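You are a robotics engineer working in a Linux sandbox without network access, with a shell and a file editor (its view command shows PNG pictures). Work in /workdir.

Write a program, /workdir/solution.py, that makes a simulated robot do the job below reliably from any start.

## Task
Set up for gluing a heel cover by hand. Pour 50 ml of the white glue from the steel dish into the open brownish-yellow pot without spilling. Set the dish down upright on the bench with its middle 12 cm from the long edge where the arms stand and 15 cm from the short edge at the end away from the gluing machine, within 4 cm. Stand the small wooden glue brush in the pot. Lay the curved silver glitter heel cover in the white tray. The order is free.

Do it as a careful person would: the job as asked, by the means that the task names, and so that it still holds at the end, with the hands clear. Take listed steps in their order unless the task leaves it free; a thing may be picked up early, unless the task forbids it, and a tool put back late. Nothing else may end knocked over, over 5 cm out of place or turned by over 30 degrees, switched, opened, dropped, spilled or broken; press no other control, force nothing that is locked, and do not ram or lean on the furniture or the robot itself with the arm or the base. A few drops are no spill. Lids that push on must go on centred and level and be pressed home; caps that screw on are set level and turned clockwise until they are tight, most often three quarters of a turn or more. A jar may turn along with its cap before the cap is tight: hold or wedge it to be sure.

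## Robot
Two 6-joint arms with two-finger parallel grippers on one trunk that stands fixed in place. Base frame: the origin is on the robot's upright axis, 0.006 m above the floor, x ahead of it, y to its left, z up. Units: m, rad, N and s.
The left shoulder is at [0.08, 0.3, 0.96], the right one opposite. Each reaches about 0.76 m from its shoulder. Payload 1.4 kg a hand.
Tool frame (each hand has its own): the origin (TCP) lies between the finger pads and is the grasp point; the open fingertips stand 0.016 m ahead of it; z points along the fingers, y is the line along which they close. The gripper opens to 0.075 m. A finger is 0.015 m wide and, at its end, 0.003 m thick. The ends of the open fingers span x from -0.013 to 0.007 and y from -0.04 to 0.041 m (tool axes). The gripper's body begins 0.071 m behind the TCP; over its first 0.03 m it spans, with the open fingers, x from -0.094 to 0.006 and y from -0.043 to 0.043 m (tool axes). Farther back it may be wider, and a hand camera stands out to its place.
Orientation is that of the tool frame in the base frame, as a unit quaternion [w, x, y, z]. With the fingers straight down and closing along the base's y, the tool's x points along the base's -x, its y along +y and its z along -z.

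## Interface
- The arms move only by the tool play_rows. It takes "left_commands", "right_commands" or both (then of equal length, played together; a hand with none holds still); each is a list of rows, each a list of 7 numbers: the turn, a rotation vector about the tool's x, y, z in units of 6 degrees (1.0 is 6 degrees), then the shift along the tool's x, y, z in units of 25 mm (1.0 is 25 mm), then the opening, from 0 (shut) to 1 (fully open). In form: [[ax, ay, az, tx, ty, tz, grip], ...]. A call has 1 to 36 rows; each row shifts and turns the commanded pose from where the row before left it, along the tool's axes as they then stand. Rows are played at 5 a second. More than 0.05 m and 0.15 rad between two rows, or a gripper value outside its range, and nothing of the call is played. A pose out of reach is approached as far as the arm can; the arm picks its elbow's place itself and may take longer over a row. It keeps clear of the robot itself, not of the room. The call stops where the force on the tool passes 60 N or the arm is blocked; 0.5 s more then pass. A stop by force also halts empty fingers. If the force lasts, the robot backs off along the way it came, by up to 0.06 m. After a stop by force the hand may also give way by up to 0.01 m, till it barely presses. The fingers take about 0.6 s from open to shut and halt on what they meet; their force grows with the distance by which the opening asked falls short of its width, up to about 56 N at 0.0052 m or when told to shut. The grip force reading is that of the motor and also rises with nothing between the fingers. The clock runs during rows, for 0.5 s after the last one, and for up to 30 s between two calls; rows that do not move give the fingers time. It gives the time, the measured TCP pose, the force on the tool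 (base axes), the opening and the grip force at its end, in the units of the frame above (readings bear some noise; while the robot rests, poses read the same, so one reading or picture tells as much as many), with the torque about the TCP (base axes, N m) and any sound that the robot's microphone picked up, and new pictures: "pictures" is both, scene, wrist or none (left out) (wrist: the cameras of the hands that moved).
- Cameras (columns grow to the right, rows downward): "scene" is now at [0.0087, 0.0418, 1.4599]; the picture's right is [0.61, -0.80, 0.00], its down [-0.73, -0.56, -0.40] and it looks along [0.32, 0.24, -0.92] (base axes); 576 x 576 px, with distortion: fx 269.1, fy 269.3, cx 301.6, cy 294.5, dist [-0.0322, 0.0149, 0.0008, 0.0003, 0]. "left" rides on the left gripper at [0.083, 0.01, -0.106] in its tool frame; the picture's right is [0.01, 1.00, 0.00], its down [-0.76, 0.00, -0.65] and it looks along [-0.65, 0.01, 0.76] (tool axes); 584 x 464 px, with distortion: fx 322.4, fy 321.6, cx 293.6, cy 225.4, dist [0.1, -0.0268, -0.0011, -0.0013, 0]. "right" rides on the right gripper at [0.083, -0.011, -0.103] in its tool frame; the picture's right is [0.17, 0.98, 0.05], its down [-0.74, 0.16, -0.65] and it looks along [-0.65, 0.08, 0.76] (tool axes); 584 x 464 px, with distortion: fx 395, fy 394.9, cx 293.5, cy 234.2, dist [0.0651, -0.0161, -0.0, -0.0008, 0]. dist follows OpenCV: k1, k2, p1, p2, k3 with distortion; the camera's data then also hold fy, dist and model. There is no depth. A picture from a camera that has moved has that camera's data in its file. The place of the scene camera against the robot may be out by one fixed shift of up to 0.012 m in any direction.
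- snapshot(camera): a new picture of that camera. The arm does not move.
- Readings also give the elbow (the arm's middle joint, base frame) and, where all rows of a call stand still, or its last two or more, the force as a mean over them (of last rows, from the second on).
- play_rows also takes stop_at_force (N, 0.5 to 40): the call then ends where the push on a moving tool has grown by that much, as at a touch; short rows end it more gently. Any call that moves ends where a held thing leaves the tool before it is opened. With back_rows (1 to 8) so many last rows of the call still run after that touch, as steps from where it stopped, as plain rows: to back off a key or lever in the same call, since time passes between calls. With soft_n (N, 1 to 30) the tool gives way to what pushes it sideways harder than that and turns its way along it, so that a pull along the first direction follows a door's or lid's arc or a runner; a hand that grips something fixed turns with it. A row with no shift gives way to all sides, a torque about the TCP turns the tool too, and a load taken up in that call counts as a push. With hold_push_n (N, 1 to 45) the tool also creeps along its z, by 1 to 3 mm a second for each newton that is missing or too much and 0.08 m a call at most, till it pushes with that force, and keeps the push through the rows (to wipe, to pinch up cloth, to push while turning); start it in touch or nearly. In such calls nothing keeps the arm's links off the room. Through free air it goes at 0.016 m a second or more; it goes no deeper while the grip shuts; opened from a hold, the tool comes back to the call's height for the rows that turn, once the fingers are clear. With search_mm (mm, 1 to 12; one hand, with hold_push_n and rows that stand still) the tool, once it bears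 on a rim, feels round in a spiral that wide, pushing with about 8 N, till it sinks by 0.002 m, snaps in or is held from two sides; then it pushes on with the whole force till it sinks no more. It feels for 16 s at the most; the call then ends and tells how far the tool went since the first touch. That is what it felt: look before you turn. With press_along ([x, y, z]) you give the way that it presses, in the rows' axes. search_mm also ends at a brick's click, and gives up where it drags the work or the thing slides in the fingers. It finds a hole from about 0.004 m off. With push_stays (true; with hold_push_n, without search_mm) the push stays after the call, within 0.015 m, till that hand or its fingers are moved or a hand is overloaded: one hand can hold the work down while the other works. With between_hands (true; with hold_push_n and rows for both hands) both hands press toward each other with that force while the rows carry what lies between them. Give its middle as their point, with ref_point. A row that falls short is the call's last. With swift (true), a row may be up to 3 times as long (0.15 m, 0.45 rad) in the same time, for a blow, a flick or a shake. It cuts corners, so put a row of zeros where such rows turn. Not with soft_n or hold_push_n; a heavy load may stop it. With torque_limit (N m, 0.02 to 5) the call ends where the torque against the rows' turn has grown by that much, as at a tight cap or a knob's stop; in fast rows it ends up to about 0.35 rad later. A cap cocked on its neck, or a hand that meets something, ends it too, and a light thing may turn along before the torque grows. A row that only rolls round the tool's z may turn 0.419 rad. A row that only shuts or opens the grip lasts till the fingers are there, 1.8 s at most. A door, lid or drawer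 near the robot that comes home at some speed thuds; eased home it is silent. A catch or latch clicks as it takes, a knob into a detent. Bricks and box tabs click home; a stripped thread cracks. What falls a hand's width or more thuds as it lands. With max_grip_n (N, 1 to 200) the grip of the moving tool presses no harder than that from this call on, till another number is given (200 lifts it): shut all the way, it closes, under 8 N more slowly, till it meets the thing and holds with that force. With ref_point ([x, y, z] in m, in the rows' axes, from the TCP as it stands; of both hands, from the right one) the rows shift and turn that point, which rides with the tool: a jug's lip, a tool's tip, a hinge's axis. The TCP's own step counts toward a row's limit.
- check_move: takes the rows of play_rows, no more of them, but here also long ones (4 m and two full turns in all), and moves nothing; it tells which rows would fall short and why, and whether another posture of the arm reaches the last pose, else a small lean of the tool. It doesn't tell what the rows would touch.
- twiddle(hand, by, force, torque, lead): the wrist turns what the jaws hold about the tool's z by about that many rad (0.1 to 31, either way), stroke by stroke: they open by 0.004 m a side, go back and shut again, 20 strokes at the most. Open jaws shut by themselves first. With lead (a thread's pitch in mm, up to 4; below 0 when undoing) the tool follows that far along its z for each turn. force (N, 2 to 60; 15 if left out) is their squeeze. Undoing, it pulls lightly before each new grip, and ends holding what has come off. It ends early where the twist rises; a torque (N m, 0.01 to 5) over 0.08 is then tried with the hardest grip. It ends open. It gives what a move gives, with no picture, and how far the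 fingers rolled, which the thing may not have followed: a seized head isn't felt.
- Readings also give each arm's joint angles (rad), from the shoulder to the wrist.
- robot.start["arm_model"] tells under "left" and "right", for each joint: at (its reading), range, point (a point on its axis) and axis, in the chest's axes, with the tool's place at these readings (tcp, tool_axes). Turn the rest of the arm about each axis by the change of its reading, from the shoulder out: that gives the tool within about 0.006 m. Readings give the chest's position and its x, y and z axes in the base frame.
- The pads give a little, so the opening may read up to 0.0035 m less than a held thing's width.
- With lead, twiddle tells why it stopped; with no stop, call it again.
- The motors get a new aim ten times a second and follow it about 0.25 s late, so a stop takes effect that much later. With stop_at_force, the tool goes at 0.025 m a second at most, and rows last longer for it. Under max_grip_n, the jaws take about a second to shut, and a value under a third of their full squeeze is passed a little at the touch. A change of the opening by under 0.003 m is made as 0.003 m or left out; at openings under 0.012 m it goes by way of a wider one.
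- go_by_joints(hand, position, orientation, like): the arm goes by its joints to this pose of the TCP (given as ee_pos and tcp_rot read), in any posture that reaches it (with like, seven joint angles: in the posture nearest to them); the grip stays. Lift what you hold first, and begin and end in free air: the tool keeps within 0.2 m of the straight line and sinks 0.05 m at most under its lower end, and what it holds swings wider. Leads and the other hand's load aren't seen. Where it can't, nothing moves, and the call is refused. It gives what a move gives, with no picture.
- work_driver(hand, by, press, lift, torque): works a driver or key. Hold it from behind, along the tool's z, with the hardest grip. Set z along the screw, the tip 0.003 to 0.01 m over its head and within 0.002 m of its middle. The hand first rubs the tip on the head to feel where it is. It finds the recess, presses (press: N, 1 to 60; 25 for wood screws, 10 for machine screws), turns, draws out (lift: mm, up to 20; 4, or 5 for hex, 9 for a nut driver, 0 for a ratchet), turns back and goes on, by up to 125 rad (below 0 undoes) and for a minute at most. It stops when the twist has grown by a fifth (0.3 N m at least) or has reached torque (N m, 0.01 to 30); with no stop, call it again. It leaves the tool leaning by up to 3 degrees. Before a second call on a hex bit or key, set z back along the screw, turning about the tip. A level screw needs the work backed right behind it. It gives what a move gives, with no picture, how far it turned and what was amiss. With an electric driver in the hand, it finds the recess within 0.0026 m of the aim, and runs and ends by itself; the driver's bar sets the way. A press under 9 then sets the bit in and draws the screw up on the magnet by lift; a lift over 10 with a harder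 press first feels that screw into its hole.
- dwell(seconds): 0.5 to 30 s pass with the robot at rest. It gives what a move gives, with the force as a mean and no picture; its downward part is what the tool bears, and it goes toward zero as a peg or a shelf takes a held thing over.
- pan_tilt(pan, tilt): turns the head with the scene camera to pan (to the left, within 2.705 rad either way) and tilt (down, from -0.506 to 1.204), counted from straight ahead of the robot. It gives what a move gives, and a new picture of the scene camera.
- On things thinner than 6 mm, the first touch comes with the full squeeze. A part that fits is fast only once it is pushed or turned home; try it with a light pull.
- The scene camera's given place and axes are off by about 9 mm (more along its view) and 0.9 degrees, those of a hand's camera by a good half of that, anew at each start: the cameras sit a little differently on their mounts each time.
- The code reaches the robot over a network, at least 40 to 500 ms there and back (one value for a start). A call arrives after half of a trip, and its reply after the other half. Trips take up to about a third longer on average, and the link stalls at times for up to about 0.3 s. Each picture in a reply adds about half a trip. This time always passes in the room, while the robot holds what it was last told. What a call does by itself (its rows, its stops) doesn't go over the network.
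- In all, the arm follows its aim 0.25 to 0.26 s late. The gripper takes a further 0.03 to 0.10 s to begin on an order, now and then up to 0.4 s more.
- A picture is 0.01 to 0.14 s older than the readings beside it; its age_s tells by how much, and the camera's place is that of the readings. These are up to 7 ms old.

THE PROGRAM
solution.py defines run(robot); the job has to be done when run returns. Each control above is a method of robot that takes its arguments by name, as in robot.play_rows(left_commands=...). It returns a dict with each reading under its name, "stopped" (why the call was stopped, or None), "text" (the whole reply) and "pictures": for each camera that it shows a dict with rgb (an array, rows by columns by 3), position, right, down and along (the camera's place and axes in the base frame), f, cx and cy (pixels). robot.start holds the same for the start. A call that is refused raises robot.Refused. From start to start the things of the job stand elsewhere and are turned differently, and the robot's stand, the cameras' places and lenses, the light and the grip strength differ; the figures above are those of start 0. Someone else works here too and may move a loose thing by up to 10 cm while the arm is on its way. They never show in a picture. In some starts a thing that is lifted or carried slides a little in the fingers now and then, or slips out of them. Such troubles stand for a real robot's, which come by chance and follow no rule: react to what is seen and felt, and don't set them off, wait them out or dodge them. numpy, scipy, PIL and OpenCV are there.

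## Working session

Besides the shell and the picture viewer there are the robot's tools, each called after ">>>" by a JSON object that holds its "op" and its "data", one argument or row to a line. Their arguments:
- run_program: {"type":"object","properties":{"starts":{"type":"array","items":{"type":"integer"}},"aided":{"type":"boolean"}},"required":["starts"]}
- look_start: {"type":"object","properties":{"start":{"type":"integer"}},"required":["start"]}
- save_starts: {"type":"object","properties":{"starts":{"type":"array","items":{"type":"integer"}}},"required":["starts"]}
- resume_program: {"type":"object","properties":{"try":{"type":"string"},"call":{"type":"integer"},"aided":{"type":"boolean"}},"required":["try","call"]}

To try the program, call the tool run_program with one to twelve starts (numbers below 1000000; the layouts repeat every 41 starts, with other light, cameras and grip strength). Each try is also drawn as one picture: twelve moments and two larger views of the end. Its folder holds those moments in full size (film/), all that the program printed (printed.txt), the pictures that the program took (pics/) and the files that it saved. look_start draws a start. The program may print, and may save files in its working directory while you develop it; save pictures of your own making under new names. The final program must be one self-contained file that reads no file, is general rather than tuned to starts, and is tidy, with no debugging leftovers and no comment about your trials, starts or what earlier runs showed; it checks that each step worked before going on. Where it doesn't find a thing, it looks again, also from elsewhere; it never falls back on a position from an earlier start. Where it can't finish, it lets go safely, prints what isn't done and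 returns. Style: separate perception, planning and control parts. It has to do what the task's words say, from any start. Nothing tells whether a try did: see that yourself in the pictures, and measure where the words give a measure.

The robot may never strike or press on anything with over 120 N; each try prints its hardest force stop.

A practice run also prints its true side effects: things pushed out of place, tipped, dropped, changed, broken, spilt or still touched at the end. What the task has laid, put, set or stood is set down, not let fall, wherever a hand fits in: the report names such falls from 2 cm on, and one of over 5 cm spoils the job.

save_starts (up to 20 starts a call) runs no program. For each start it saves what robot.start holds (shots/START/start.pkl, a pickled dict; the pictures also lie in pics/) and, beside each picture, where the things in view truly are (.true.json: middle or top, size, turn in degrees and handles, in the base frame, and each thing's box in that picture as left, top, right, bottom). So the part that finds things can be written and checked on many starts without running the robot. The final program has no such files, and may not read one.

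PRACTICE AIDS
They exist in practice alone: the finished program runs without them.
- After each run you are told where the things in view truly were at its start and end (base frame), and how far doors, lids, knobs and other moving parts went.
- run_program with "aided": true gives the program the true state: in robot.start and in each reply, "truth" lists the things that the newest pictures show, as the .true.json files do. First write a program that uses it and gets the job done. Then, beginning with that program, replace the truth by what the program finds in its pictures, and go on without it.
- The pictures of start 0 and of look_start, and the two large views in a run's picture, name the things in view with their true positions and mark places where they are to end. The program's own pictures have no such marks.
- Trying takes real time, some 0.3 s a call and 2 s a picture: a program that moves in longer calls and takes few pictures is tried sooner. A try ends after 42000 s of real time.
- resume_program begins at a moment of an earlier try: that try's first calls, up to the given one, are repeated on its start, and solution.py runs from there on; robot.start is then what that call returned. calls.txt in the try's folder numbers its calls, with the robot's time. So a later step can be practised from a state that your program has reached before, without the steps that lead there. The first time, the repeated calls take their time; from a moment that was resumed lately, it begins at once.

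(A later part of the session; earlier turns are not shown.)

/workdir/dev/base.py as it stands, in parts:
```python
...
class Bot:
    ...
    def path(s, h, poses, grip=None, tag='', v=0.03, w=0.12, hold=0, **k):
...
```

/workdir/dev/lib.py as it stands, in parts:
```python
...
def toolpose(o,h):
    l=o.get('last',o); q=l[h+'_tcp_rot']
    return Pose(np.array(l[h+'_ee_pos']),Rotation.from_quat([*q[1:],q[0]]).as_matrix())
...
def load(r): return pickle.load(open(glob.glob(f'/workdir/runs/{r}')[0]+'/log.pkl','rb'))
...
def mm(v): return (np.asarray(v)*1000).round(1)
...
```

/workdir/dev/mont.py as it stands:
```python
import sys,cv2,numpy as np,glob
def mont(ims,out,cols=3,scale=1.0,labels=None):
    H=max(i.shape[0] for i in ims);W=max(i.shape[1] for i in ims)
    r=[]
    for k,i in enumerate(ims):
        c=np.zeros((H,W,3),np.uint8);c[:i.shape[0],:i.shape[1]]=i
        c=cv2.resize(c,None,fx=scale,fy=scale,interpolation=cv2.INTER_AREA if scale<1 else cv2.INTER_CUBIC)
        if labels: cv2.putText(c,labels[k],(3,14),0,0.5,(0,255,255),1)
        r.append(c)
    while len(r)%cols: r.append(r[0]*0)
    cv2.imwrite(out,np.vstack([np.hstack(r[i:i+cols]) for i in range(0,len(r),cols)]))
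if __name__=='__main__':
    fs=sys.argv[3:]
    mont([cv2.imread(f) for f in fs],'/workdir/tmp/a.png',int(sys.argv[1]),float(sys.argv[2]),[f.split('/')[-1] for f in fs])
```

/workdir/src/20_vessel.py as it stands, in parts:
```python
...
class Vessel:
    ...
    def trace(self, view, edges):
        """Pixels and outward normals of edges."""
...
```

>>> {"op": "run_program", "data": {
  "starts": [69,78,64,1,14,26,35,32]
}}

```text
start 69: the program ran to its end; ended at 375 s after 254 calls; force stops 0; side effects: none; picture: runs/022_start69/film.png
truly, at the start (base frame, m): steel glue dish middle [0.419, -0.294, 0.738], turned 2.0 degrees; yellow glue pot middle [0.377, -0.148, 0.76], turned 111.0 degrees; bench back strip top [0.334, 0.156, 0.718], turned 97.0 degrees; glue brush middle [0.273, -0.156, 0.723], turned -55.0 degrees; long glitter heel cover middle [0.343, 0.001, 0.719], its own corners [[0.382, -0.002, 0.719], [0.392, 0.052, 0.719], [0.272, -0.011, 0.719], [0.323, -0.033, 0.719]], 100% lying open; white work tray middle [0.343, 0.21, 0.733], turned 58.0 degrees; rubber stamp middle [0.498, 0.118, 0.758], turned 92.0 degrees; small shoe heel middle [0.51, 0.032, 0.728], turned -59.0 degrees; large shoe heel middle [0.511, -0.029, 0.726], turned 100.0 degrees; medium shoe heel middle [0.544, -0.302, 0.729], turned 37.0 degrees; medium shoe heel middle [0.534, -0.085, 0.725], turned 119.0 degrees; small shoe heel middle [0.579, -0.228, 0.728], turned -71.0 degrees; medium shoe heel middle [0.58, -0.028, 0.729], turned -78.0 degrees; scorched heel middle [0.628, -0.38, 0.732], turned 35.0 degrees; glued block of batch cards middle [0.492, 0.287, 0.723], turned 99.0 degrees; large shoe heel middle [0.604, 0.128, 0.731], turned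 21.0 degrees
truly, at the end (base frame, m): steel glue dish middle [0.39, -0.366, 0.738], turned 68.0 degrees; yellow glue pot middle [0.381, -0.154, 0.76], turned 112.0 degrees; bench back strip top [0.334, 0.156, 0.718], turned 97.0 degrees; glue brush middle [0.383, -0.159, 0.77], turned 104.0 degrees; long glitter heel cover middle [0.343, 0.219, 0.726], its own corners [[0.372, 0.222, 0.723], [0.366, 0.276, 0.723], [0.289, 0.188, 0.723], [0.345, 0.19, 0.723]], 98% lying open; white work tray middle [0.343, 0.21, 0.733], turned 58.0 degrees; batch card middle [0.495, 0.293, 0.727], turned 106.0 degrees; glued block of batch cards middle [0.492, 0.287, 0.723], turned 99.0 degrees; wooden mallet middle [0.604, 0.554, 0.77], turned 158.0 degrees; yellow pull ring middle [0.598, 0.413, 0.721], turned 105.0 degrees; rubber stamp middle [0.498, 0.118, 0.758], turned 92.0 degrees; tangle of rubber bands middle [0.566, 0.58, 0.737], turned 112.0 degrees; tally sheet middle [0.624, 0.32, 0.732], its own corners [[0.714, 0.263, 0.731], [0.708, 0.387, 0.731], [0.534, 0.378, 0.732], [0.54, 0.254, 0.731]], 100% lying open; tally book middle [0.64, 0.321, 0.726], turned 93.0 degrees; glue pot lid middle [0.639, 0.466, 0.723], turned 97.0 degrees
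[  7   18.8] scale 0.9984 true {} head [ -4.4  -3.9 -33.5] cam [[-2.6, -5.5, -4.0]] goal [ 0.3904 -0.3759  0.7127]
Done: laying the heel cover in the tray.
[122  194.8] poured 50.0
[141  228.5] poured stock 52.0
Done: pouring 50 ml of glue into the pot.
Done: setting the dish down by the bench's corner.
[151  243.0] RECOVER Moved('the brush is not where it was')
Done: standing the brush in the pot.
wall 1486 clock 374.6 calls 255

start 78: the program ran to its end; ended at 332 s after 205 calls; force stops 0; side effects: none; picture: runs/022_start78/film.png
truly, at the start (base frame, m): steel glue dish middle [0.754, -0.176, 0.788], turned -53.0 degrees; yellow glue pot middle [0.646, -0.047, 0.811], turned 65.0 degrees; bench back strip top [0.342, 0.103, 0.768], turned 142.0 degrees; glue brush middle [0.556, -0.186, 0.772], turned -60.0 degrees; long glitter heel cover middle [0.465, -0.005, 0.768], its own corners [[0.495, 0.022, 0.768], [0.463, 0.07, 0.768], [0.42, -0.067, 0.768], [0.475, -0.045, 0.768]], 100% lying open; white work tray middle [0.271, 0.127, 0.783], turned 52.0 degrees; batch card middle [0.36, 0.326, 0.776], turned 151.0 degrees; glued block of batch cards middle [0.362, 0.32, 0.773], turned 144.0 degrees; rubber stamp middle [0.482, 0.21, 0.809], turned 141.0 degrees; tally sheet middle [0.435, 0.443, 0.781], its own corners [[0.546, 0.467, 0.781], [0.449, 0.555, 0.781], [0.325, 0.419, 0.781], [0.422, 0.331, 0.781]], 100% lying open; tally book middle [0.447, 0.455, 0.775], turned 138.0 degrees; large shoe heel middle [0.562, 0.281, 0.78], turned 84.0 degrees; yellow pull ring middle [0.347, 0.492, 0.77], turned 150.0 degrees; small shoe heel middle [0.567, 0.155, 0.777], turned -18.0 degrees; medium shoe heel middle [0.659, 0.223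, 0.779], turned -103.0 degrees; large shoe heel middle [0.629, 0.454, 0.794], turned 118.0 degrees
truly, at the end (base frame, m): steel glue dish middle [0.762, -0.258, 0.788], turned -56.0 degrees; yellow glue pot middle [0.647, -0.047, 0.811], turned 64.0 degrees; bench back strip top [0.342, 0.103, 0.768], turned 142.0 degrees; glue brush middle [0.639, -0.03, 0.828], turned -43.0 degrees; long glitter heel cover middle [0.271, 0.138, 0.776], its own corners [[0.243, 0.129, 0.772], [0.257, 0.072, 0.772], [0.321, 0.183, 0.772], [0.264, 0.169, 0.773]], 100% lying open; white work tray middle [0.271, 0.127, 0.783], turned 52.0 degrees; batch card middle [0.36, 0.326, 0.776], turned 151.0 degrees; glued block of batch cards middle [0.362, 0.32, 0.773], turned 144.0 degrees; tally sheet middle [0.435, 0.443, 0.781], its own corners [[0.546, 0.467, 0.781], [0.449, 0.555, 0.781], [0.325, 0.419, 0.781], [0.422, 0.331, 0.781]], 100% lying open; yellow pull ring middle [0.347, 0.492, 0.77], turned 150.0 degrees; tally book middle [0.447, 0.455, 0.775], turned 138.0 degrees; glue pot lid middle [0.338, 0.563, 0.772], turned 142.0 degrees; wooden mallet middle [0.246, 0.602, 0.822], turned -157.0 degrees; tangle of rubber bands middle [0.198, 0.593, 0.788], turned 157.0 degrees; rubber stamp middle [0.482, 0.21, 0.809], turned 141.0 degrees; large shoe heel middle [0.562, 0.281, 0.78], turned 84.0 degrees
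[  7   22.7] scale 1.0293 true {} head [-9.2  3.5 -7.4] cam [] goal [ 0.7888 -0.2661  0.7607]
Done: laying the heel cover in the tray.
[127  212.6] poured 50.0
[146  249.5] poured stock 52.9
Done: pouring 50 ml of glue into the pot.
Done: setting the dish down by the bench's corner.
Done: standing the brush in the pot.
wall 1563 clock 332.2 calls 206

start 64: the program ran to its end; ended at 308 s after 197 calls; force stops 0; side effects: none; picture: runs/022_start64/film.png
truly, at the start (base frame, m): steel glue dish middle [0.669, -0.255, 0.792], turned -152.0 degrees; yellow glue pot middle [0.596, -0.043, 0.815], turned 95.0 degrees; bench back strip top [0.33, 0.116, 0.772], turned 140.0 degrees; glue brush middle [0.513, -0.172, 0.776], turned 153.0 degrees; long glitter heel cover middle [0.448, 0.003, 0.772], its own corners [[0.48, 0.028, 0.772], [0.449, 0.078, 0.772], [0.402, -0.056, 0.772], [0.457, -0.037, 0.772]], 100% lying open; white work tray middle [0.265, 0.093, 0.787], turned 142.0 degrees; rubber stamp middle [0.455, 0.271, 0.813], turned 153.0 degrees; batch card middle [0.358, 0.336, 0.781], turned 149.0 degrees; glued block of batch cards middle [0.359, 0.33, 0.777], turned 142.0 degrees; tally sheet middle [0.437, 0.449, 0.785], its own corners [[0.548, 0.469, 0.785], [0.455, 0.56, 0.785], [0.326, 0.43, 0.785], [0.419, 0.338, 0.785]], 100% lying open; tally book middle [0.449, 0.461, 0.779], turned 135.0 degrees; large shoe heel middle [0.593, 0.251, 0.784], turned 77.0 degrees; yellow pull ring middle [0.351, 0.502, 0.774], turned 148.0 degrees; small shoe heel middle [0.542, 0.146, 0.781], turned -58.0 degrees; medium shoe heel middle [0.654, 0.37, 0.783], turned -115.0 degrees; large shoe heel middle [0.63, 0.452, 0.798],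 turned 116.0 degrees
truly, at the end (base frame, m): steel glue dish middle [0.758, -0.264, 0.792], turned -170.0 degrees; yellow glue pot middle [0.597, -0.045, 0.815], turned 93.0 degrees; bench back strip top [0.33, 0.116, 0.772], turned 140.0 degrees; glue brush middle [0.584, -0.055, 0.833], turned 30.0 degrees; long glitter heel cover middle [0.265, 0.096, 0.78], its own corners [[0.255, 0.128, 0.776], [0.202, 0.104, 0.776], [0.303, 0.044, 0.778], [0.297, 0.102, 0.776]], 100% lying open; white work tray middle [0.265, 0.093, 0.787], turned 142.0 degrees; batch card middle [0.358, 0.336, 0.781], turned 149.0 degrees; glued block of batch cards middle [0.359, 0.33, 0.777], turned 142.0 degrees; tally sheet middle [0.437, 0.449, 0.785], its own corners [[0.548, 0.469, 0.785], [0.455, 0.56, 0.785], [0.326, 0.43, 0.785], [0.419, 0.338, 0.785]], 100% lying open; yellow pull ring middle [0.351, 0.502, 0.774], turned 148.0 degrees; tally book middle [0.449, 0.461, 0.779], turned 135.0 degrees; rubber stamp middle [0.455, 0.271, 0.813], turned 153.0 degrees; glue pot lid middle [0.345, 0.572, 0.776], turned 140.0 degrees; wooden mallet middle [0.255, 0.614, 0.826], turned -159.0 degrees; tangle of rubber bands middle [0.207, 0.608, 0.791], turned 154.0 degrees; medium shoe heel middle [0.56, 0.556, 0.783], turned 9.0 degrees
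[  7   17.0] scale 1.0222 true {} head [-12.    6.7   7.2] cam [[2.6, -1.1, -6.8]] goal [ 0.7608 -0.2671  0.7724]
Done: laying the heel cover in the tray.
[105  169.0] poured 50.0
[127  209.3] poured stock 54.9
Done: pouring 50 ml of glue into the pot.
Done: setting the dish down by the bench's corner.
Done: standing the brush in the pot.
wall 1496 clock 308.2 calls 198

start 1: the program ran to its end; ended at 575 s after 308 calls; force stops 0; side effects: none; picture: runs/022_start1/film.png
truly, at the start (base frame, m): steel glue dish middle [0.553, -0.242, 0.747], turned 141.0 degrees; yellow glue pot middle [0.503, -0.096, 0.769], turned 34.0 degrees; bench back strip top [0.274, 0.111, 0.727], turned 132.0 degrees; glue brush middle [0.429, -0.171, 0.732], turned -91.0 degrees; long glitter heel cover middle [0.373, -0.012, 0.728], its own corners [[0.406, 0.009, 0.728], [0.383, 0.06, 0.728], [0.321, -0.063, 0.728], [0.376, -0.051, 0.728]], 100% lying open; white work tray middle [0.274, 0.119, 0.742], turned 146.0 degrees; small shoe heel middle [0.467, 0.137, 0.736], turned -51.0 degrees; rubber stamp middle [0.42, 0.255, 0.767], turned 95.0 degrees; glued block of batch cards middle [0.328, 0.312, 0.732], turned 134.0 degrees; batch card middle [0.327, 0.318, 0.736], turned 141.0 degrees; large shoe heel middle [0.529, 0.062, 0.735], turned 135.0 degrees; large shoe heel middle [0.498, 0.242, 0.739], turned -3.0 degrees; medium shoe heel middle [0.577, 0.102, 0.738], turned -73.0 degrees; medium shoe heel middle [0.581, 0.03, 0.734], turned 154.0 degrees
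truly, at the end (base frame, m): steel glue dish middle [0.644, -0.302, 0.747], turned 161.0 degrees; yellow glue pot middle [0.506, -0.097, 0.769], turned 34.0 degrees; bench back strip top [0.274, 0.111, 0.727], turned 132.0 degrees; glue brush middle [0.5, -0.095, 0.779], turned -48.0 degrees; long glitter heel cover middle [0.275, 0.122, 0.737], its own corners [[0.289, 0.093, 0.733], [0.331, 0.13, 0.732], [0.24, 0.168, 0.735], [0.245, 0.113, 0.732]], 98% lying open; white work tray middle [0.274, 0.119, 0.742], turned 146.0 degrees; tally sheet middle [0.417, 0.417, 0.74], its own corners [[0.525, 0.422, 0.74], [0.448, 0.521, 0.74], [0.309, 0.411, 0.74], [0.386, 0.313, 0.739]], 100% lying open; yellow pull ring middle [0.341, 0.477, 0.73], turned 140.0 degrees; batch card middle [0.327, 0.318, 0.736], turned 141.0 degrees; tally book middle [0.43, 0.426, 0.734], turned 128.0 degrees; glued block of batch cards middle [0.328, 0.312, 0.732], turned 134.0 degrees; glue pot lid middle [0.344, 0.545, 0.732], turned 132.0 degrees; rubber stamp middle [0.42, 0.255, 0.767], turned 95.0 degrees; wooden mallet middle [0.263, 0.597, 0.78], turned -167.0 degrees; tangle of rubber bands middle [0.216, 0.596, 0.746], turned 147.0 degrees; tangle of rubber bands middle [0.248, 0.646, 0.746], turned 147.0 degrees
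[ 13   36.5] scale 0.9836 true {} head [-17.6 -37.8 -13.4] cam [[-2.1, -1.7, -0.4], [-2.1, -1.7, -0.4], [-2.1, -1.7, -0.4], [-2.3, -1.6, 0.5]] goal [ 0.63   -0.3076  0.7243]
Done: laying the heel cover in the tray.
[ 91  172.3] RECOVER Trouble('the right arm stopped: stopped in row 5 (right hand): the held thing left the tool; the commanded pose is now the measured one')
[122  231.5] RECOVER Trouble('the right arm stopped: stopped in row 5 (right hand): the held thing left the tool; the commanded pose is now the measured one')
[174  336.7] poured 50.0
[195  381.7] poured stock 51.4
Done: pouring 50 ml of glue into the pot.
Done: setting the dish down by the bench's corner.
[260  488.4] RECOVER Trouble('the right arm stopped: stopped in row 6 (right hand): the held thing left the tool; the commanded pose is now the measured one')
Done: standing the brush in the pot.
wall 1836 clock 575.1 calls 309

start 14: the program ran to its end; ended at 406 s after 259 calls; force stops 0; side effects: none; picture: runs/022_start14/film.png
truly, at the start (base frame, m): steel glue dish middle [0.65, -0.163, 0.771], turned -126.0 degrees; yellow glue pot middle [0.534, -0.054, 0.793], turned 53.0 degrees; bench back strip top [0.264, 0.099, 0.751], turned 142.0 degrees; glue brush middle [0.551, -0.23, 0.756], turned 178.0 degrees; long glitter heel cover middle [0.385, -0.008, 0.752], its own corners [[0.414, 0.019, 0.751], [0.383, 0.066, 0.751], [0.341, -0.067, 0.752], [0.394, -0.046, 0.751]], 100% lying open; white work tray middle [0.237, 0.119, 0.766], turned 66.0 degrees; rubber stamp middle [0.385, 0.248, 0.791], turned 161.0 degrees; large shoe heel middle [0.481, 0.294, 0.763], turned 80.0 degrees; batch card middle [0.283, 0.316, 0.76], turned 151.0 degrees; glued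 block of batch cards middle [0.284, 0.31, 0.756], turned 144.0 degrees; tally sheet middle [0.357, 0.43, 0.764], its own corners [[0.464, 0.454, 0.764], [0.37, 0.54, 0.764], [0.249, 0.407, 0.764], [0.343, 0.321, 0.764]], 100% lying open; tally book middle [0.368, 0.442, 0.758], turned 138.0 degrees; small shoe heel middle [0.471, 0.149, 0.76], turned -13.0 degrees; large shoe heel middle [0.546, 0.44, 0.777], turned 118.0 degrees; medium shoe heel middle [0.579, 0.21, 0.762], turned -90.0 degrees; medium shoe heel middle [0.617, 0.35, 0.762], turned -65.0 degrees
truly, at the end (base frame, m): steel glue dish middle [0.688, -0.255, 0.771], turned -162.0 degrees; yellow glue pot middle [0.535, -0.054, 0.793], turned 54.0 degrees; bench back strip top [0.264, 0.099, 0.751], turned 142.0 degrees; glue brush middle [0.549, -0.068, 0.81], turned 133.0 degrees; long glitter heel cover middle [0.238, 0.115, 0.759], its own corners [[0.263, 0.126, 0.755], [0.245, 0.179, 0.755], [0.195, 0.068, 0.756], [0.248, 0.088, 0.756]], 95% lying open; white work tray middle [0.237, 0.119, 0.766], turned 66.0 degrees; tally sheet middle [0.357, 0.43, 0.764], its own corners [[0.464, 0.454, 0.764], [0.37, 0.54, 0.764], [0.249, 0.407, 0.764], [0.343, 0.321, 0.764]], 100% lying open; tally book middle [0.368, 0.442, 0.758], turned 138.0 degrees; batch card middle [0.283, 0.316, 0.76], turned 151.0 degrees; glued block of batch cards middle [0.284, 0.31, 0.756], turned 144.0 degrees; yellow pull ring middle [0.27, 0.478, 0.753], turned 150.0 degrees; rubber stamp middle [0.385, 0.248, 0.791], turned 161.0 degrees; glue pot lid middle [0.261, 0.547, 0.755], turned 142.0 degrees; large shoe heel middle [0.481, 0.294, 0.763], turned 80.0 degrees; large shoe heel middle [0.546, 0.44, 0.777], turned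 118.0 degrees; medium shoe heel middle [0.507, 0.501, 0.762], turned 62.0 degrees
[  7   23.4] scale 1.0252 true {} head [ -2.6  -4.4 -23.9] cam [[-0.5, -1.1, 1.3]] goal [ 0.7049 -0.2567  0.7393]
Done: laying the heel cover in the tray.
[127  202.6] poured 50.0
[151  244.8] poured stock 50.1
Done: pouring 50 ml of glue into the pot.
Done: setting the dish down by the bench's corner.
[175  277.2] RECOVER Trouble('the right arm stopped: stopped in row 8 (right hand): the held thing left the tool; the commanded pose is now the measured one')
[218  343.9] RECOVER Moved('the brush is not where it was')
Done: standing the brush in the pot.
wall 1603 clock 406.3 calls 260

start 26: the program ran to its end; ended at 398 s after 231 calls; force stops 0; side effects: none; picture: runs/022_start26/film.png
truly, at the start (base frame, m): steel glue dish middle [0.66, -0.123, 0.776], turned 136.0 degrees; yellow glue pot middle [0.531, -0.036, 0.799], turned -5.0 degrees; bench back strip top [0.3, 0.149, 0.755], turned 136.0 degrees; glue brush middle [0.556, -0.202, 0.76], turned -176.0 degrees; long glitter heel cover middle [0.412, 0.029, 0.756], its own corners [[0.445, 0.053, 0.756], [0.417, 0.104, 0.756], [0.362, -0.027, 0.756], [0.418, -0.011, 0.756]], 100% lying open; white work tray middle [0.236, 0.244, 0.771], turned -123.0 degrees; rubber stamp middle [0.424, 0.249, 0.797], turned 136.0 degrees; batch card middle [0.339, 0.368, 0.765], turned 145.0 degrees; glued block of batch cards middle [0.34, 0.361, 0.761], turned 138.0 degrees; large shoe heel middle [0.509, 0.322, 0.768], turned 83.0 degrees; tally sheet middle [0.425, 0.476, 0.769], its own corners [[0.537, 0.49, 0.768], [0.449, 0.586, 0.768], [0.313, 0.463, 0.769], [0.401, 0.366, 0.768]], 100% lying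 open; small shoe heel middle [0.529, 0.169, 0.765], turned -17.0 degrees; tally book middle [0.437, 0.487, 0.763], turned 132.0 degrees; medium shoe heel middle [0.625, 0.263, 0.767], turned -144.0 degrees; large shoe heel middle [0.568, 0.118, 0.763], turned 139.0 degrees; medium shoe heel middle [0.653, 0.394, 0.767], turned -54.0 degrees
truly, at the end (base frame, m): steel glue dish middle [0.719, -0.257, 0.776], turned 113.0 degrees; yellow glue pot middle [0.55, -0.045, 0.799], turned -4.0 degrees; bench back strip top [0.3, 0.149, 0.755], turned 136.0 degrees; glue brush middle [0.548, -0.034, 0.818], turned -66.0 degrees; long glitter heel cover middle [0.225, 0.243, 0.763], its own corners [[0.257, 0.255, 0.76], [0.237, 0.31, 0.76], [0.173, 0.2, 0.76], [0.23, 0.21, 0.761]], 100% lying open; white work tray middle [0.236, 0.244, 0.771], turned -123.0 degrees; batch card middle [0.339, 0.368, 0.765], turned 145.0 degrees; glued block of batch cards middle [0.34, 0.361, 0.761], turned 138.0 degrees; tally sheet middle [0.425, 0.476, 0.769], its own corners [[0.537, 0.49, 0.768], [0.449, 0.586, 0.768], [0.313, 0.463, 0.769], [0.401, 0.366, 0.768]], 100% lying open; tally book middle [0.437, 0.487, 0.763], turned 132.0 degrees; yellow pull ring middle [0.342, 0.533, 0.758], turned 144.0 degrees; rubber stamp middle [0.424, 0.249, 0.797], turned 136.0 degrees; large shoe heel middle [0.509, 0.322, 0.768], turned 83.0 degrees; glue pot lid middle [0.339, 0.604, 0.76], turned 136.0 degrees; large shoe heel middle [0.618, 0.469, 0.782], turned 113.0 degrees; medium shoe heel middle [0.585, 0.534, 0.767], turned 56.0 degrees
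[  7   25.5] scale 1.0334 true {} head [ 0.4  4.6 -8. ] cam [[7.7, 2.9, -0.4]] goal [ 0.717  -0.2567  0.7521]
[ 71  127.7] RECOVER Trouble('no pose to look from')
[ 71  127.7] RECOVER Trouble('no pose to look from')
[ 71  127.7] RECOVER Trouble('no pose to look from')
[ 71  127.7] RECOVER Trouble('no pose to look from')
[ 71  127.7] RECOVER Trouble('no pose to look from')
[ 71  127.7] RECOVER Trouble('no pose to look from')
Not done: laying the heel cover in the tray: no pose to look from.
[120  224.9] poured 50.0
[141  266.7] poured stock 51.4
Done: pouring 50 ml of glue into the pot.
Done: setting the dish down by the bench's corner.
Done: standing the brush in the pot.
wall 1554 clock 398.1 calls 232

start 35: the program ran to its end; ended at 380 s after 197 calls; force stops 0; side effects: none; picture: runs/022_start35/film.png
truly, at the start (base frame, m): steel glue dish middle [0.556, -0.189, 0.77], turned -166.0 degrees; yellow glue pot middle [0.478, -0.077, 0.792], turned 136.0 degrees; bench back strip top [0.265, 0.078, 0.749], turned 133.0 degrees; glue brush middle [0.445, -0.243, 0.754], turned 148.0 degrees; long glitter heel cover middle [0.367, -0.046, 0.75], its own corners [[0.4, -0.025, 0.75], [0.377, 0.027, 0.75], [0.315, -0.099, 0.75], [0.37, -0.086, 0.75]], 100% lying open; white work tray middle [0.221, 0.124, 0.764], turned -100.0 degrees; batch card middle [0.317, 0.289, 0.758], turned 142.0 degrees; tally sheet middle [0.408, 0.39, 0.763], its own corners [[0.518, 0.397, 0.762], [0.438, 0.497, 0.763], [0.298, 0.384, 0.763], [0.378, 0.284, 0.762]], 100% lying open; glued block of batch cards middle [0.318, 0.283, 0.754], turned 135.0 degrees; tally book middle [0.421, 0.4, 0.757], turned 129.0 degrees; large shoe heel middle [0.489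, 0.204, 0.762], turned 79.0 degrees; rubber stamp middle [0.419, 0.148, 0.79], turned 123.0 degrees; yellow pull ring middle [0.33, 0.452, 0.752], turned 141.0 degrees; large shoe heel middle [0.596, 0.371, 0.775], turned 109.0 degrees; medium shoe heel middle [0.546, 0.468, 0.76], turned 68.0 degrees; small shoe heel middle [0.521, 0.116, 0.759], turned -33.0 degrees
truly, at the end (base frame, m): steel glue dish middle [0.644, -0.34, 0.77], turned -156.0 degrees; yellow glue pot middle [0.478, -0.077, 0.792], turned 136.0 degrees; bench back strip top [0.265, 0.078, 0.749], turned 133.0 degrees; glue brush middle [0.493, -0.092, 0.809], turned 139.0 degrees; long glitter heel cover middle [0.229, 0.132, 0.759], its own corners [[0.201, 0.11, 0.755], [0.253, 0.088, 0.754], [0.267, 0.175, 0.757], [0.212, 0.158, 0.754]], 93% lying open; white work tray middle [0.221, 0.124, 0.764], turned -100.0 degrees; tally sheet middle [0.408, 0.39, 0.763], its own corners [[0.518, 0.397, 0.762], [0.438, 0.497, 0.763], [0.298, 0.384, 0.763], [0.378, 0.284, 0.762]], 100% lying open; yellow pull ring middle [0.33, 0.452, 0.752], turned 141.0 degrees; tally book middle [0.421, 0.4, 0.757], turned 129.0 degrees; glue pot lid middle [0.332, 0.521, 0.754], turned 133.0 degrees; batch card middle [0.317, 0.289, 0.758], turned 142.0 degrees; glued block of batch cards middle [0.318, 0.283, 0.754], turned 135.0 degrees; wooden mallet middle [0.25, 0.572, 0.803], turned -166.0 degrees; tangle of rubber bands middle [0.202, 0.571, 0.769], turned 147.0 degrees; medium shoe heel middle [0.546, 0.468, 0.76], turned 68.0 degrees; bundle of maroon heel covers middle [0.35, 0.626, 0.753], turned 137.0 degrees
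[  7   22.0] scale 0.9994 true {} head [-3.2  4.1 -4. ] cam [[4.3, 0.3, -2.2]] goal [ 0.6411 -0.3473  0.7535]
Done: laying the heel cover in the tray.
[103  218.8] poured 50.0
[125  264.1] poured stock 51.5
Done: pouring 50 ml of glue into the pot.
Done: setting the dish down by the bench's corner.
Done: standing the brush in the pot.
wall 1575 clock 379.5 calls 198

start 32: the program ran to its end; ended at 354 s after 204 calls; force stops 0; side effects: none; picture: runs/022_start32/film.png
truly, at the start (base frame, m): steel glue dish middle [0.572, -0.278, 0.755], turned -145.0 degrees; yellow glue pot middle [0.474, -0.098, 0.777], turned 130.0 degrees; bench back strip top [0.259, 0.043, 0.735], turned 129.0 degrees; glue brush middle [0.412, -0.29, 0.74], turned -178.0 degrees; long glitter heel cover middle [0.35, -0.086, 0.736], its own corners [[0.384, -0.067, 0.736], [0.365, -0.015, 0.736], [0.295, -0.133, 0.736], [0.351, -0.125, 0.736]], 100% lying open; white work tray middle [0.247, 0.085, 0.75], turned -105.0 degrees; batch card middle [0.325, 0.246, 0.744], turned 138.0 degrees; glued block of batch cards middle [0.325, 0.24, 0.74], turned 131.0 degrees; tally sheet middle [0.421, 0.339, 0.749], its own corners [[0.529, 0.337, 0.748], [0.458, 0.441, 0.748], [0.313, 0.34, 0.748], [0.384, 0.237, 0.748]], 100% lying open; yellow pull ring middle [0.349, 0.404, 0.738], turned 137.0 degrees; tally book middle [0.434, 0.347, 0.742], turned 125.0 degrees; rubber stamp middle [0.414, 0.145, 0.775], turned 114.0 degrees; glue pot lid middle [0.356, 0.472, 0.74], turned 129.0 degrees; wooden mallet middle [0.279, 0.528, 0.788], turned -170.0 degrees; large shoe heel middle [0.486, 0.186, 0.747], turned -1.0 degrees; tangle of rubber bands middle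 [0.232, 0.53, 0.754], turned 143.0 degrees
truly, at the end (base frame, m): steel glue dish middle [0.579, -0.384, 0.755], turned -110.0 degrees; yellow glue pot middle [0.473, -0.101, 0.777], turned 132.0 degrees; bench back strip top [0.259, 0.043, 0.735], turned 129.0 degrees; glue brush middle [0.478, -0.104, 0.787], turned 127.0 degrees; long glitter heel cover middle [0.257, 0.089, 0.744], its own corners [[0.231, 0.075, 0.741], [0.264, 0.03, 0.74], [0.295, 0.136, 0.74], [0.243, 0.113, 0.74]], 96% lying open; white work tray middle [0.247, 0.085, 0.75], turned -105.0 degrees; yellow pull ring middle [0.349, 0.404, 0.738], turned 137.0 degrees; glue pot lid middle [0.356, 0.472, 0.74], turned 129.0 degrees; wooden mallet middle [0.279, 0.528, 0.788], turned -170.0 degrees; tally sheet middle [0.421, 0.339, 0.749], its own corners [[0.529, 0.337, 0.748], [0.458, 0.441, 0.748], [0.313, 0.34, 0.748], [0.384, 0.237, 0.748]], 100% lying open; tally book middle [0.434, 0.347, 0.742], turned 125.0 degrees; tangle of rubber bands middle [0.232, 0.53, 0.754], turned 143.0 degrees; tangle of rubber bands middle [0.267, 0.578, 0.754], turned 143.0 degrees; batch card middle [0.325, 0.246, 0.744], turned 138.0 degrees; glued block of batch cards middle [0.325, 0.24, 0.74], turned 131.0 degrees; bundle of maroon heel covers middle [0.38, 0.573, 0.738], turned 133.0 degrees
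[  7   17.9] scale 0.9873 true {} head [  5.1 -15.7  -2.1] cam [] goal [ 0.5761 -0.3875  0.7411]
Done: laying the heel cover in the tray.
[110  194.5] poured 50.0
[129  234.4] poured stock 50.3
Done: pouring 50 ml of glue into the pot.
Done: setting the dish down by the bench's corner.
[139  250.7] RECOVER Moved('the brush is not where it was')
Done: standing the brush in the pot.
wall 1575 clock 353.4 calls 205
```

```bash
cd /workdir && cat > dev/tr.sh <<'E'
#!/bin/bash
awk -v a=$2 -v b=$3 '{n=substr($0,2,3)+0} n>=a&&n<=b' /workdir/runs/$1/trace.txt | sed 's/err None//' | cut -c1-${4:-150}
E
chmod +x dev/tr.sh; dev/tr.sh 022_start1 0 13; dev/tr.sh 022_start1 76 160; echo; dev/tr.sh 022_start64 64 130; echo; grep "note tray\|note pot\|over pot\|cover share" runs/022_start26/trace.txt | cut -c1-110
```

```text
[  0    0.0] ===== finding the bench, the dish and the pot
[  3    7.4] note dish [ 0.567 -0.214  0.758] d 0.9 sup 0.97 lev 22.4 ml 82.6 shore 0.54  
[  3    7.4] note pot [ 0.515 -0.072  0.78 ] d 0.81 sup 1.00  
[  3    7.4] note heel cover [0.396 0.006 0.739] d 0.82 yaw -116  1.01/0.55 1.02/0.82  
[  3    7.4] note brush [ 0.445 -0.146  0.743] d 0.85 yaw -92  1.02/0.82 0.99/0.66  
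[  3    7.4] note tray [0.291 0.137 0.752] d 0.76 yaw -33  0.99/0.66 1.00/0.78  
[  5   16.1] not seen dish
[  7   19.0] not seen dish
[  9   27.0] note dish [ 0.567 -0.214  0.758] d 0.9 sup 0.97 lev 22.5 ml 82.0 shore 0.54  
[ 11   32.9] note dish [ 0.568 -0.274  0.791] d 0.4 sup 0.68 lev 17.8 ml 109.6 shore 0.44  [7.6 5.6]
[ 13   36.5] note dish [ 0.549 -0.252  0.745] d 0.25 sup 1.00 lev 22.8 ml 80.4 shore 1.00  [-0.   3.8]
[ 13   36.5] scale 0.9836 true {} head [-17.6 -37.8 -13.4] cam [[-2.1, -1.7, -0.4], [-2.1, -1.7, -0.4], [-2.1, -1.7, -0.4], [-2.3, -1.6, 0.5]] goal [ 
[ 13   36.5] ===== laying the heel cover in the tray
[ 13   36.5] plan_cover (0.0, 0, False) 0.0s
[ 13   36.5] plan_cover (0.0, 0, False) 0.0s
[ 77  151.6] note dish [ 0.555 -0.25   0.739] d 0.19 sup 0.91 lev 22.1 ml 84.2 shore 0.49  [0.6 3.4]
[ 80  155.3] note dish [ 0.555 -0.25   0.738] d 0.17 sup 0.88 lev 22.1 ml 84.2 shore 0.40  [0.6 3.5]
[ 86  164.4] set_grip None right lag [1.  0.6 0.6] z 31.9 Fz 0.8 M 0.02 g 4.0 57.0
[ 89  168.1] hold 17.8 axis [1.3 0.5] g 4.0 trim [13.8  0.1 14.1] lag [-0.3  0.7 -2.9]
[ 91  172.3] !! play Trouble the right arm stopped: stopped in row 5 (right hand): the held thing left the tool; the commanded pose is now the measure
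[ 91  172.3] RECOVER Trouble('the right arm stopped: stopped in row 5 (right hand): the held thing left the tool; the commanded pose is now the measur
[ 92  173.6] ===== pouring 50 ml of glue into the pot
[ 95  182.6] note dish [ 0.539 -0.255  0.746] d 0.2 sup 0.93 lev 22.6 ml 81.6 shore 0.88  [-0.3  3.3]
[ 97  186.1] note pot [ 0.505 -0.107  0.768] d 0.23 sup 0.88  [-0.2  5. ]
[100  196.1] note pot [ 0.507 -0.108  0.769] d 0.44 sup 1.00  [-0.1 -1.7]
[100  196.1] watch offset [-3.9 -4.6 -5.5] cam []
[100  196.1] plan_dish (1.2, 20, False) 1.9s
[104  204.8] note dish [ 0.546 -0.255  0.739] d 0.2 sup 0.95 lev 22.2 ml 84.0 shore 0.55  [0.2 3.8]
[106  207.3] note dish [ 0.547 -0.256  0.739] d 0.19 sup 0.92 lev 22.1 ml 84.2 shore 0.47  [0.4 3.7]
[109  211.4] note dish [ 0.547 -0.256  0.739] d 0.17 sup 0.87 lev 22.1 ml 84.2 shore 0.39  [0.4 3.7]
[116  222.4] set_grip None right lag [ 3.1 -0.6  0.1] z 31.2 Fz 1.0 M 0.0 g 4.6 56.9
[120  227.3] hold 20.4 axis [ 2.3 -0.5] g 4.6 trim [15.5  0.6 17.7] lag [-1.3 -0.7 -0.2]
[122  231.5] !! play Trouble the right arm stopped: stopped in row 5 (right hand): the held thing left the tool; the commanded pose is now the measure
[122  231.5] RECOVER Trouble('the right arm stopped: stopped in row 5 (right hand): the held thing left the tool; the commanded pose is now the measur
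[123  232.8] ===== pouring 50 ml of glue into the pot
[126  242.3] note dish [ 0.533 -0.259  0.745] d 0.2 sup 0.91 lev 22.5 ml 82.0 shore 0.86  [-0.4  3.2]
[128  245.8] note pot [ 0.506 -0.108  0.769] d 0.23 sup 0.88  [-0.3  4.9]
[131  255.9] note pot [ 0.506 -0.107  0.768] d 0.44 sup 1.00  [-0.1 -1.6]
[131  255.9] watch offset [-3.4 -5.4 -5. ] cam []
[131  255.9] plan_dish (1.2, 20, False) 2.2s
[135  264.8] note dish [ 0.539 -0.26   0.739] d 0.2 sup 0.93 lev 22.1 ml 84.2 shore 0.55  [0.2 3.7]
[137  267.4] note dish [ 0.539 -0.261  0.739] d 0.19 sup 0.92 lev 22.1 ml 84.3 shore 0.47  [0.4 3.7]
[140  271.6] note dish [ 0.539 -0.261  0.739] d 0.17 sup 0.89 lev 22.1 ml 84.4 shore 0.39  [0.4 3.6]
[147  282.3] set_grip None right lag [ 2.8 -0.3  0. ] z 31.2 Fz -0.1 M -0.01 g 4.3 57.4
[150  285.7] hold 19.1 axis [1.8 0.1] g 4.3 trim [13.9 -0.4 13.3] lag [-2.1 -0.5 -3.9]
[152  289.4] hold 19.1 axis [3.6 0.3] g 4.3 trim [13.9 -0.4 13.3] lag [ 1.9 -0.5 -4. ]
[157  299.5] hold 19.1 axis [2.7 1.5] g 4.3 trim [ 6.8  6.9 20.2] lag [-0.   0.4  0.4]

[ 66  113.8] note dish [ 0.67  -0.257  0.797] d 0.19 sup 0.87 lev 22.6 ml 91.4 shore 0.28  [ 0.2 -2.4]
[ 71  118.3] note dish [ 0.672 -0.256  0.798] d 0.17 sup 0.91 lev 22.6 ml 91.4 shore 0.00  [ 0.3 -2.1]
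[ 78  125.6] set_grip None right lag [1.1 0.1 0.7] z 41.7 Fz 1.9 M -0.11 g 5.0 58.2
[ 82  129.6] hold 20.5 axis [ 3.9 -0. ] g 4.7 trim [11.9  2.2 24.1] lag [-0.4 -0.4 -1.5]
[ 84  132.3] hold 20.5 axis [3.7 0.2] g 4.7 trim [11.9  2.2 24.1] lag [ 2.4 -0.9 -2.4]
[ 89  139.8] hold 20.5 axis [2.8 1.4] g 4.7 trim [ 3.7  6.1 21.8] lag [-1.7 -0.4 -5.2]
[ 91  143.4] aim off [3.6 0.4 2.6] tilt [19.3 17.9  0.   0. ] lag [-0.8  1.2 -0.4] sup 0.91
[ 95  147.3] aim off [ 3.8 -0.8  1.9] tilt [19.3 18.6  0.   0. ] lag [-1.5 -0.4  0.2] sup 0.85
[ 97  153.6] aim off [ 3.1 -0.1  2.1] tilt [33.8 32.2 32.3  0.1] lag [  0.8   0.8 -14.1] sup 0.85
[ 99  157.1] aim off [ 2.8 -0.4  1.4] tilt [38.5 36.7 32.2 -1.5] lag [  2.1   0.2 -13.4] sup 0.90
[101  160.9] aim off [ 2.7 -1.1  0.5] tilt [43.4 41.8 39.9 -1.8] lag [  3.5  -0.1 -11.9] sup 0.89
[103  163.9] aim off [ 2.7 -1.8 -0.6] tilt [45.3 43.8 40.6 -2.8] lag [  3.2   0.9 -11.1] sup 0.88
[105  169.0] aim off [ 2.4 -1.7 -0.7] tilt [47.4 45.9 44.7 -1.7] lag [  3.    2.2 -10.3] sup 0.92
[105  169.0] poured 50.0
[109  181.7] hold 19.7 axis [0.5 0. ] g 4.7 trim [4.7 2.6 4.3] lag [1.5 3.2 7.3]
[118  192.8] touch_down True right lag [-1.4 -0.8  4.3] z 42.9 Fz 0.9 M -0.03 g 4.7 57.7
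[122  197.0] set_grip None right lag [-1.2 -1.3  4.8] z 43.4 Fz 0.6 M -0.02 g 28.2 0.2
[127  209.3] note dish [ 0.753 -0.258  0.795] d 0.22 sup 0.88 lev 32.3 ml 34.5 shore 0.62  [-0.  -3.2]
[127  209.3] poured stock 54.9
[127  209.3] ===== setting the dish down by the bench's corner
[129  211.4] note dish [ 0.754 -0.258  0.795] d 0.21 sup 0.87 lev 32.3 ml 35.0 shore 0.63  [-0.1 -3.3]
[129  211.4] ===== standing the brush in the pot

[  3    6.6] note pot [ 0.536 -0.039  0.804] d 0.8 sup 1.00 err None 
[  3    6.6] note tray [0.249 0.237 0.775] d 0.76 yaw -123  1.01/0.69 1.00/0.82 err None 
[  9   32.8] note pot [ 0.528 -0.027  0.804] d 0.24 sup 0.87 err None [-2.4 -1.8]
[ 12   43.4] note pot [ 0.534 -0.042  0.794] d 0.45 sup 0.98 err None [-0.9  0.6]
[ 14   47.0] note tray [0.229 0.248 0.768] d 0.33 yaw -123  1.00/0.62 1.00/0.62 err None 
[ 14   47.0] cover share 0.01
[ 57  108.0] note tray [0.228 0.258 0.768] d 0.19 yaw -122  0.95/0.75 0.95/0.75 err None 
[ 59  109.8] note tray [0.227 0.259 0.768] d 0.19 yaw -122  0.96/0.81 0.96/0.81 err None 
[ 76  147.5] note pot [ 0.532 -0.029  0.806] d 0.25 sup 0.95 err None [-1.6 -1.8]
[ 79  158.0] note pot [ 0.532 -0.027  0.786] d 0.45 sup 1.00 err None [-0.8  0.4]
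[145  272.7] note pot [ 0.537 -0.034  0.806] d 0.24 sup 0.91 err None [-1.7 -2.2]
[213  370.6] note pot [ 0.539 -0.037  0.805] d 0.29 sup 0.91 err None [-1.7 -2.1]
[214  372.5] over pot [-22.4   0.   37.3]
[230  392.2] note pot [ 0.546 -0.039  0.803] d 0.24 sup 0.89 err None [-1.4 -2.4]
```

```bash
cd /workdir/dev && ./tr.sh 022_start26 210 232; cat > /tmp/q.py <<'E'
import sys; sys.path.insert(0,'/workdir/dev')
from lib import *
ims=[]
def pic(o):
    c,p=next(iter(o['pictures'].items())); return cv2.resize(p['rgb'][...,::-1],(584,464))
L=load('022_start1'); ims+=[pic(L[i][1]) for i in (5,7,11)]
L=load('022_start26')
for i in range(213,230):
    o=L[i][1]; T=toolpose(o,'right'); print(i,o['stack'].split('/')[-5:-2],mm(T.p),T.R[:,2].round(2),o['last']['right_ft_force'],o['last']['right_grip_width'])
ims+=[pic(o) for t,o in L[213:] if o['pictures']][:3]
cv2.imwrite('/workdir/tmp/a.png',np.vstack([np.hstack(ims[:3]),np.hstack(ims[3:6])]))
E
python /tmp/q.py
```

```text
[213  370.6] note pot [ 0.539 -0.037  0.805] d 0.29 sup 0.91  [-1.7 -2.1]
[214  372.5] over pot [-22.4   0.   37.3]
[223  384.2] touch_down True right lag [-1.1  1.4  7. ] z 141.7 Fz 0.2 M 0.06 g 5.3 51.1
[227  388.7] set_grip None right lag [-1.8  1.2  4.8] z 139.5 Fz -0.3 M 0.06 g 26.5 0.1
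[230  392.2] note pot [ 0.546 -0.039  0.803] d 0.24 sup 0.89  [-1.4 -2.4]
[230  392.2] changed 0.627
213 ['g', 'sight', 'g'] [462.5 -80.6 987.5] [ 0.57 -0.32 -0.76] [-3.5, -6.1, -2.4] 0.0053
214 ['g', 'follow', 'g'] [526.5 -39.6 989.4] [ 0.58 -0.32 -0.75] [-8.3, -9.3, -3.2] 0.0053
215 ['g', 'follow', 'g'] [530.5 -38.3 986.6] [ 0.58 -0.32 -0.75] [-6.9, -7.5, -3.6] 0.0053
216 ['g', 'follow', 'g'] [532.7 -36.5 909. ] [ 0.58 -0.32 -0.75] [-3.0, -2.2, 2.4] 0.0053
217 ['do', 'stand', 'g'] [532.7 -36.5 909. ] [ 0.58 -0.32 -0.75] [-3.0, -2.2, 2.4] 0.0053
218 ['g', 'follow', 'g'] [534.5 -35.9 898.5] [ 0.59 -0.32 -0.74] [3.8, 5.4, 2.4] 0.0053
219 ['g', 'follow', 'g'] [536.6 -37.6 897.7] [ 0.61 -0.32 -0.72] [3.9, 3.7, 5.0] 0.0053
220 ['g', 'follow', 'g'] [535.5 -38.5 896.8] [ 0.63 -0.32 -0.7 ] [4.3, 4.5, 4.8] 0.0053
221 ['g', 'follow', 'g'] [533.4 -38.7 895.7] [ 0.64 -0.32 -0.69] [2.4, 2.6, 6.2] 0.0053
222 ['g', 'follow', 'g'] [533.2 -39.  895.4] [ 0.65 -0.32 -0.69] [0.3, 0.5, 6.5] 0.0053
223 ['g', 'follow', 'g'] [532.1 -37.6 898.4] [ 0.59 -0.33 -0.73] [-4.3, -5.5, 0.2] 0.0053
224 ['g', 'set_grip', 'g'] [532.4 -37.6 897.1] [ 0.59 -0.33 -0.74] [-4.9, -3.9, -0.2] 0.0084
225 ['g', 'set_grip', 'g'] [531.8 -36.8 896.5] [ 0.59 -0.32 -0.74] [-4.5, -5.2, 1.0] 0.0174
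226 ['g', 'set_grip', 'g'] [531.4 -37.8 896.2] [ 0.58 -0.33 -0.74] [-4.0, -4.0, 0.1] 0.0265
227 ['g', 'set_grip', 'g'] [531.4 -37.8 896.2] [ 0.58 -0.33 -0.74] [-4.4, -4.9, -0.3] 0.0265
228 ['g', 'follow', 'g'] [507.5 -28.8 918.3] [ 0.56 -0.34 -0.75] [-2.5, -5.0, -2.9] 0.0265
229 ['g', 'follow', 'g'] [474.2 -34.  949.4] [ 0.56 -0.14 -0.82] [4.5, 4.1, 1.0] 0.075
```

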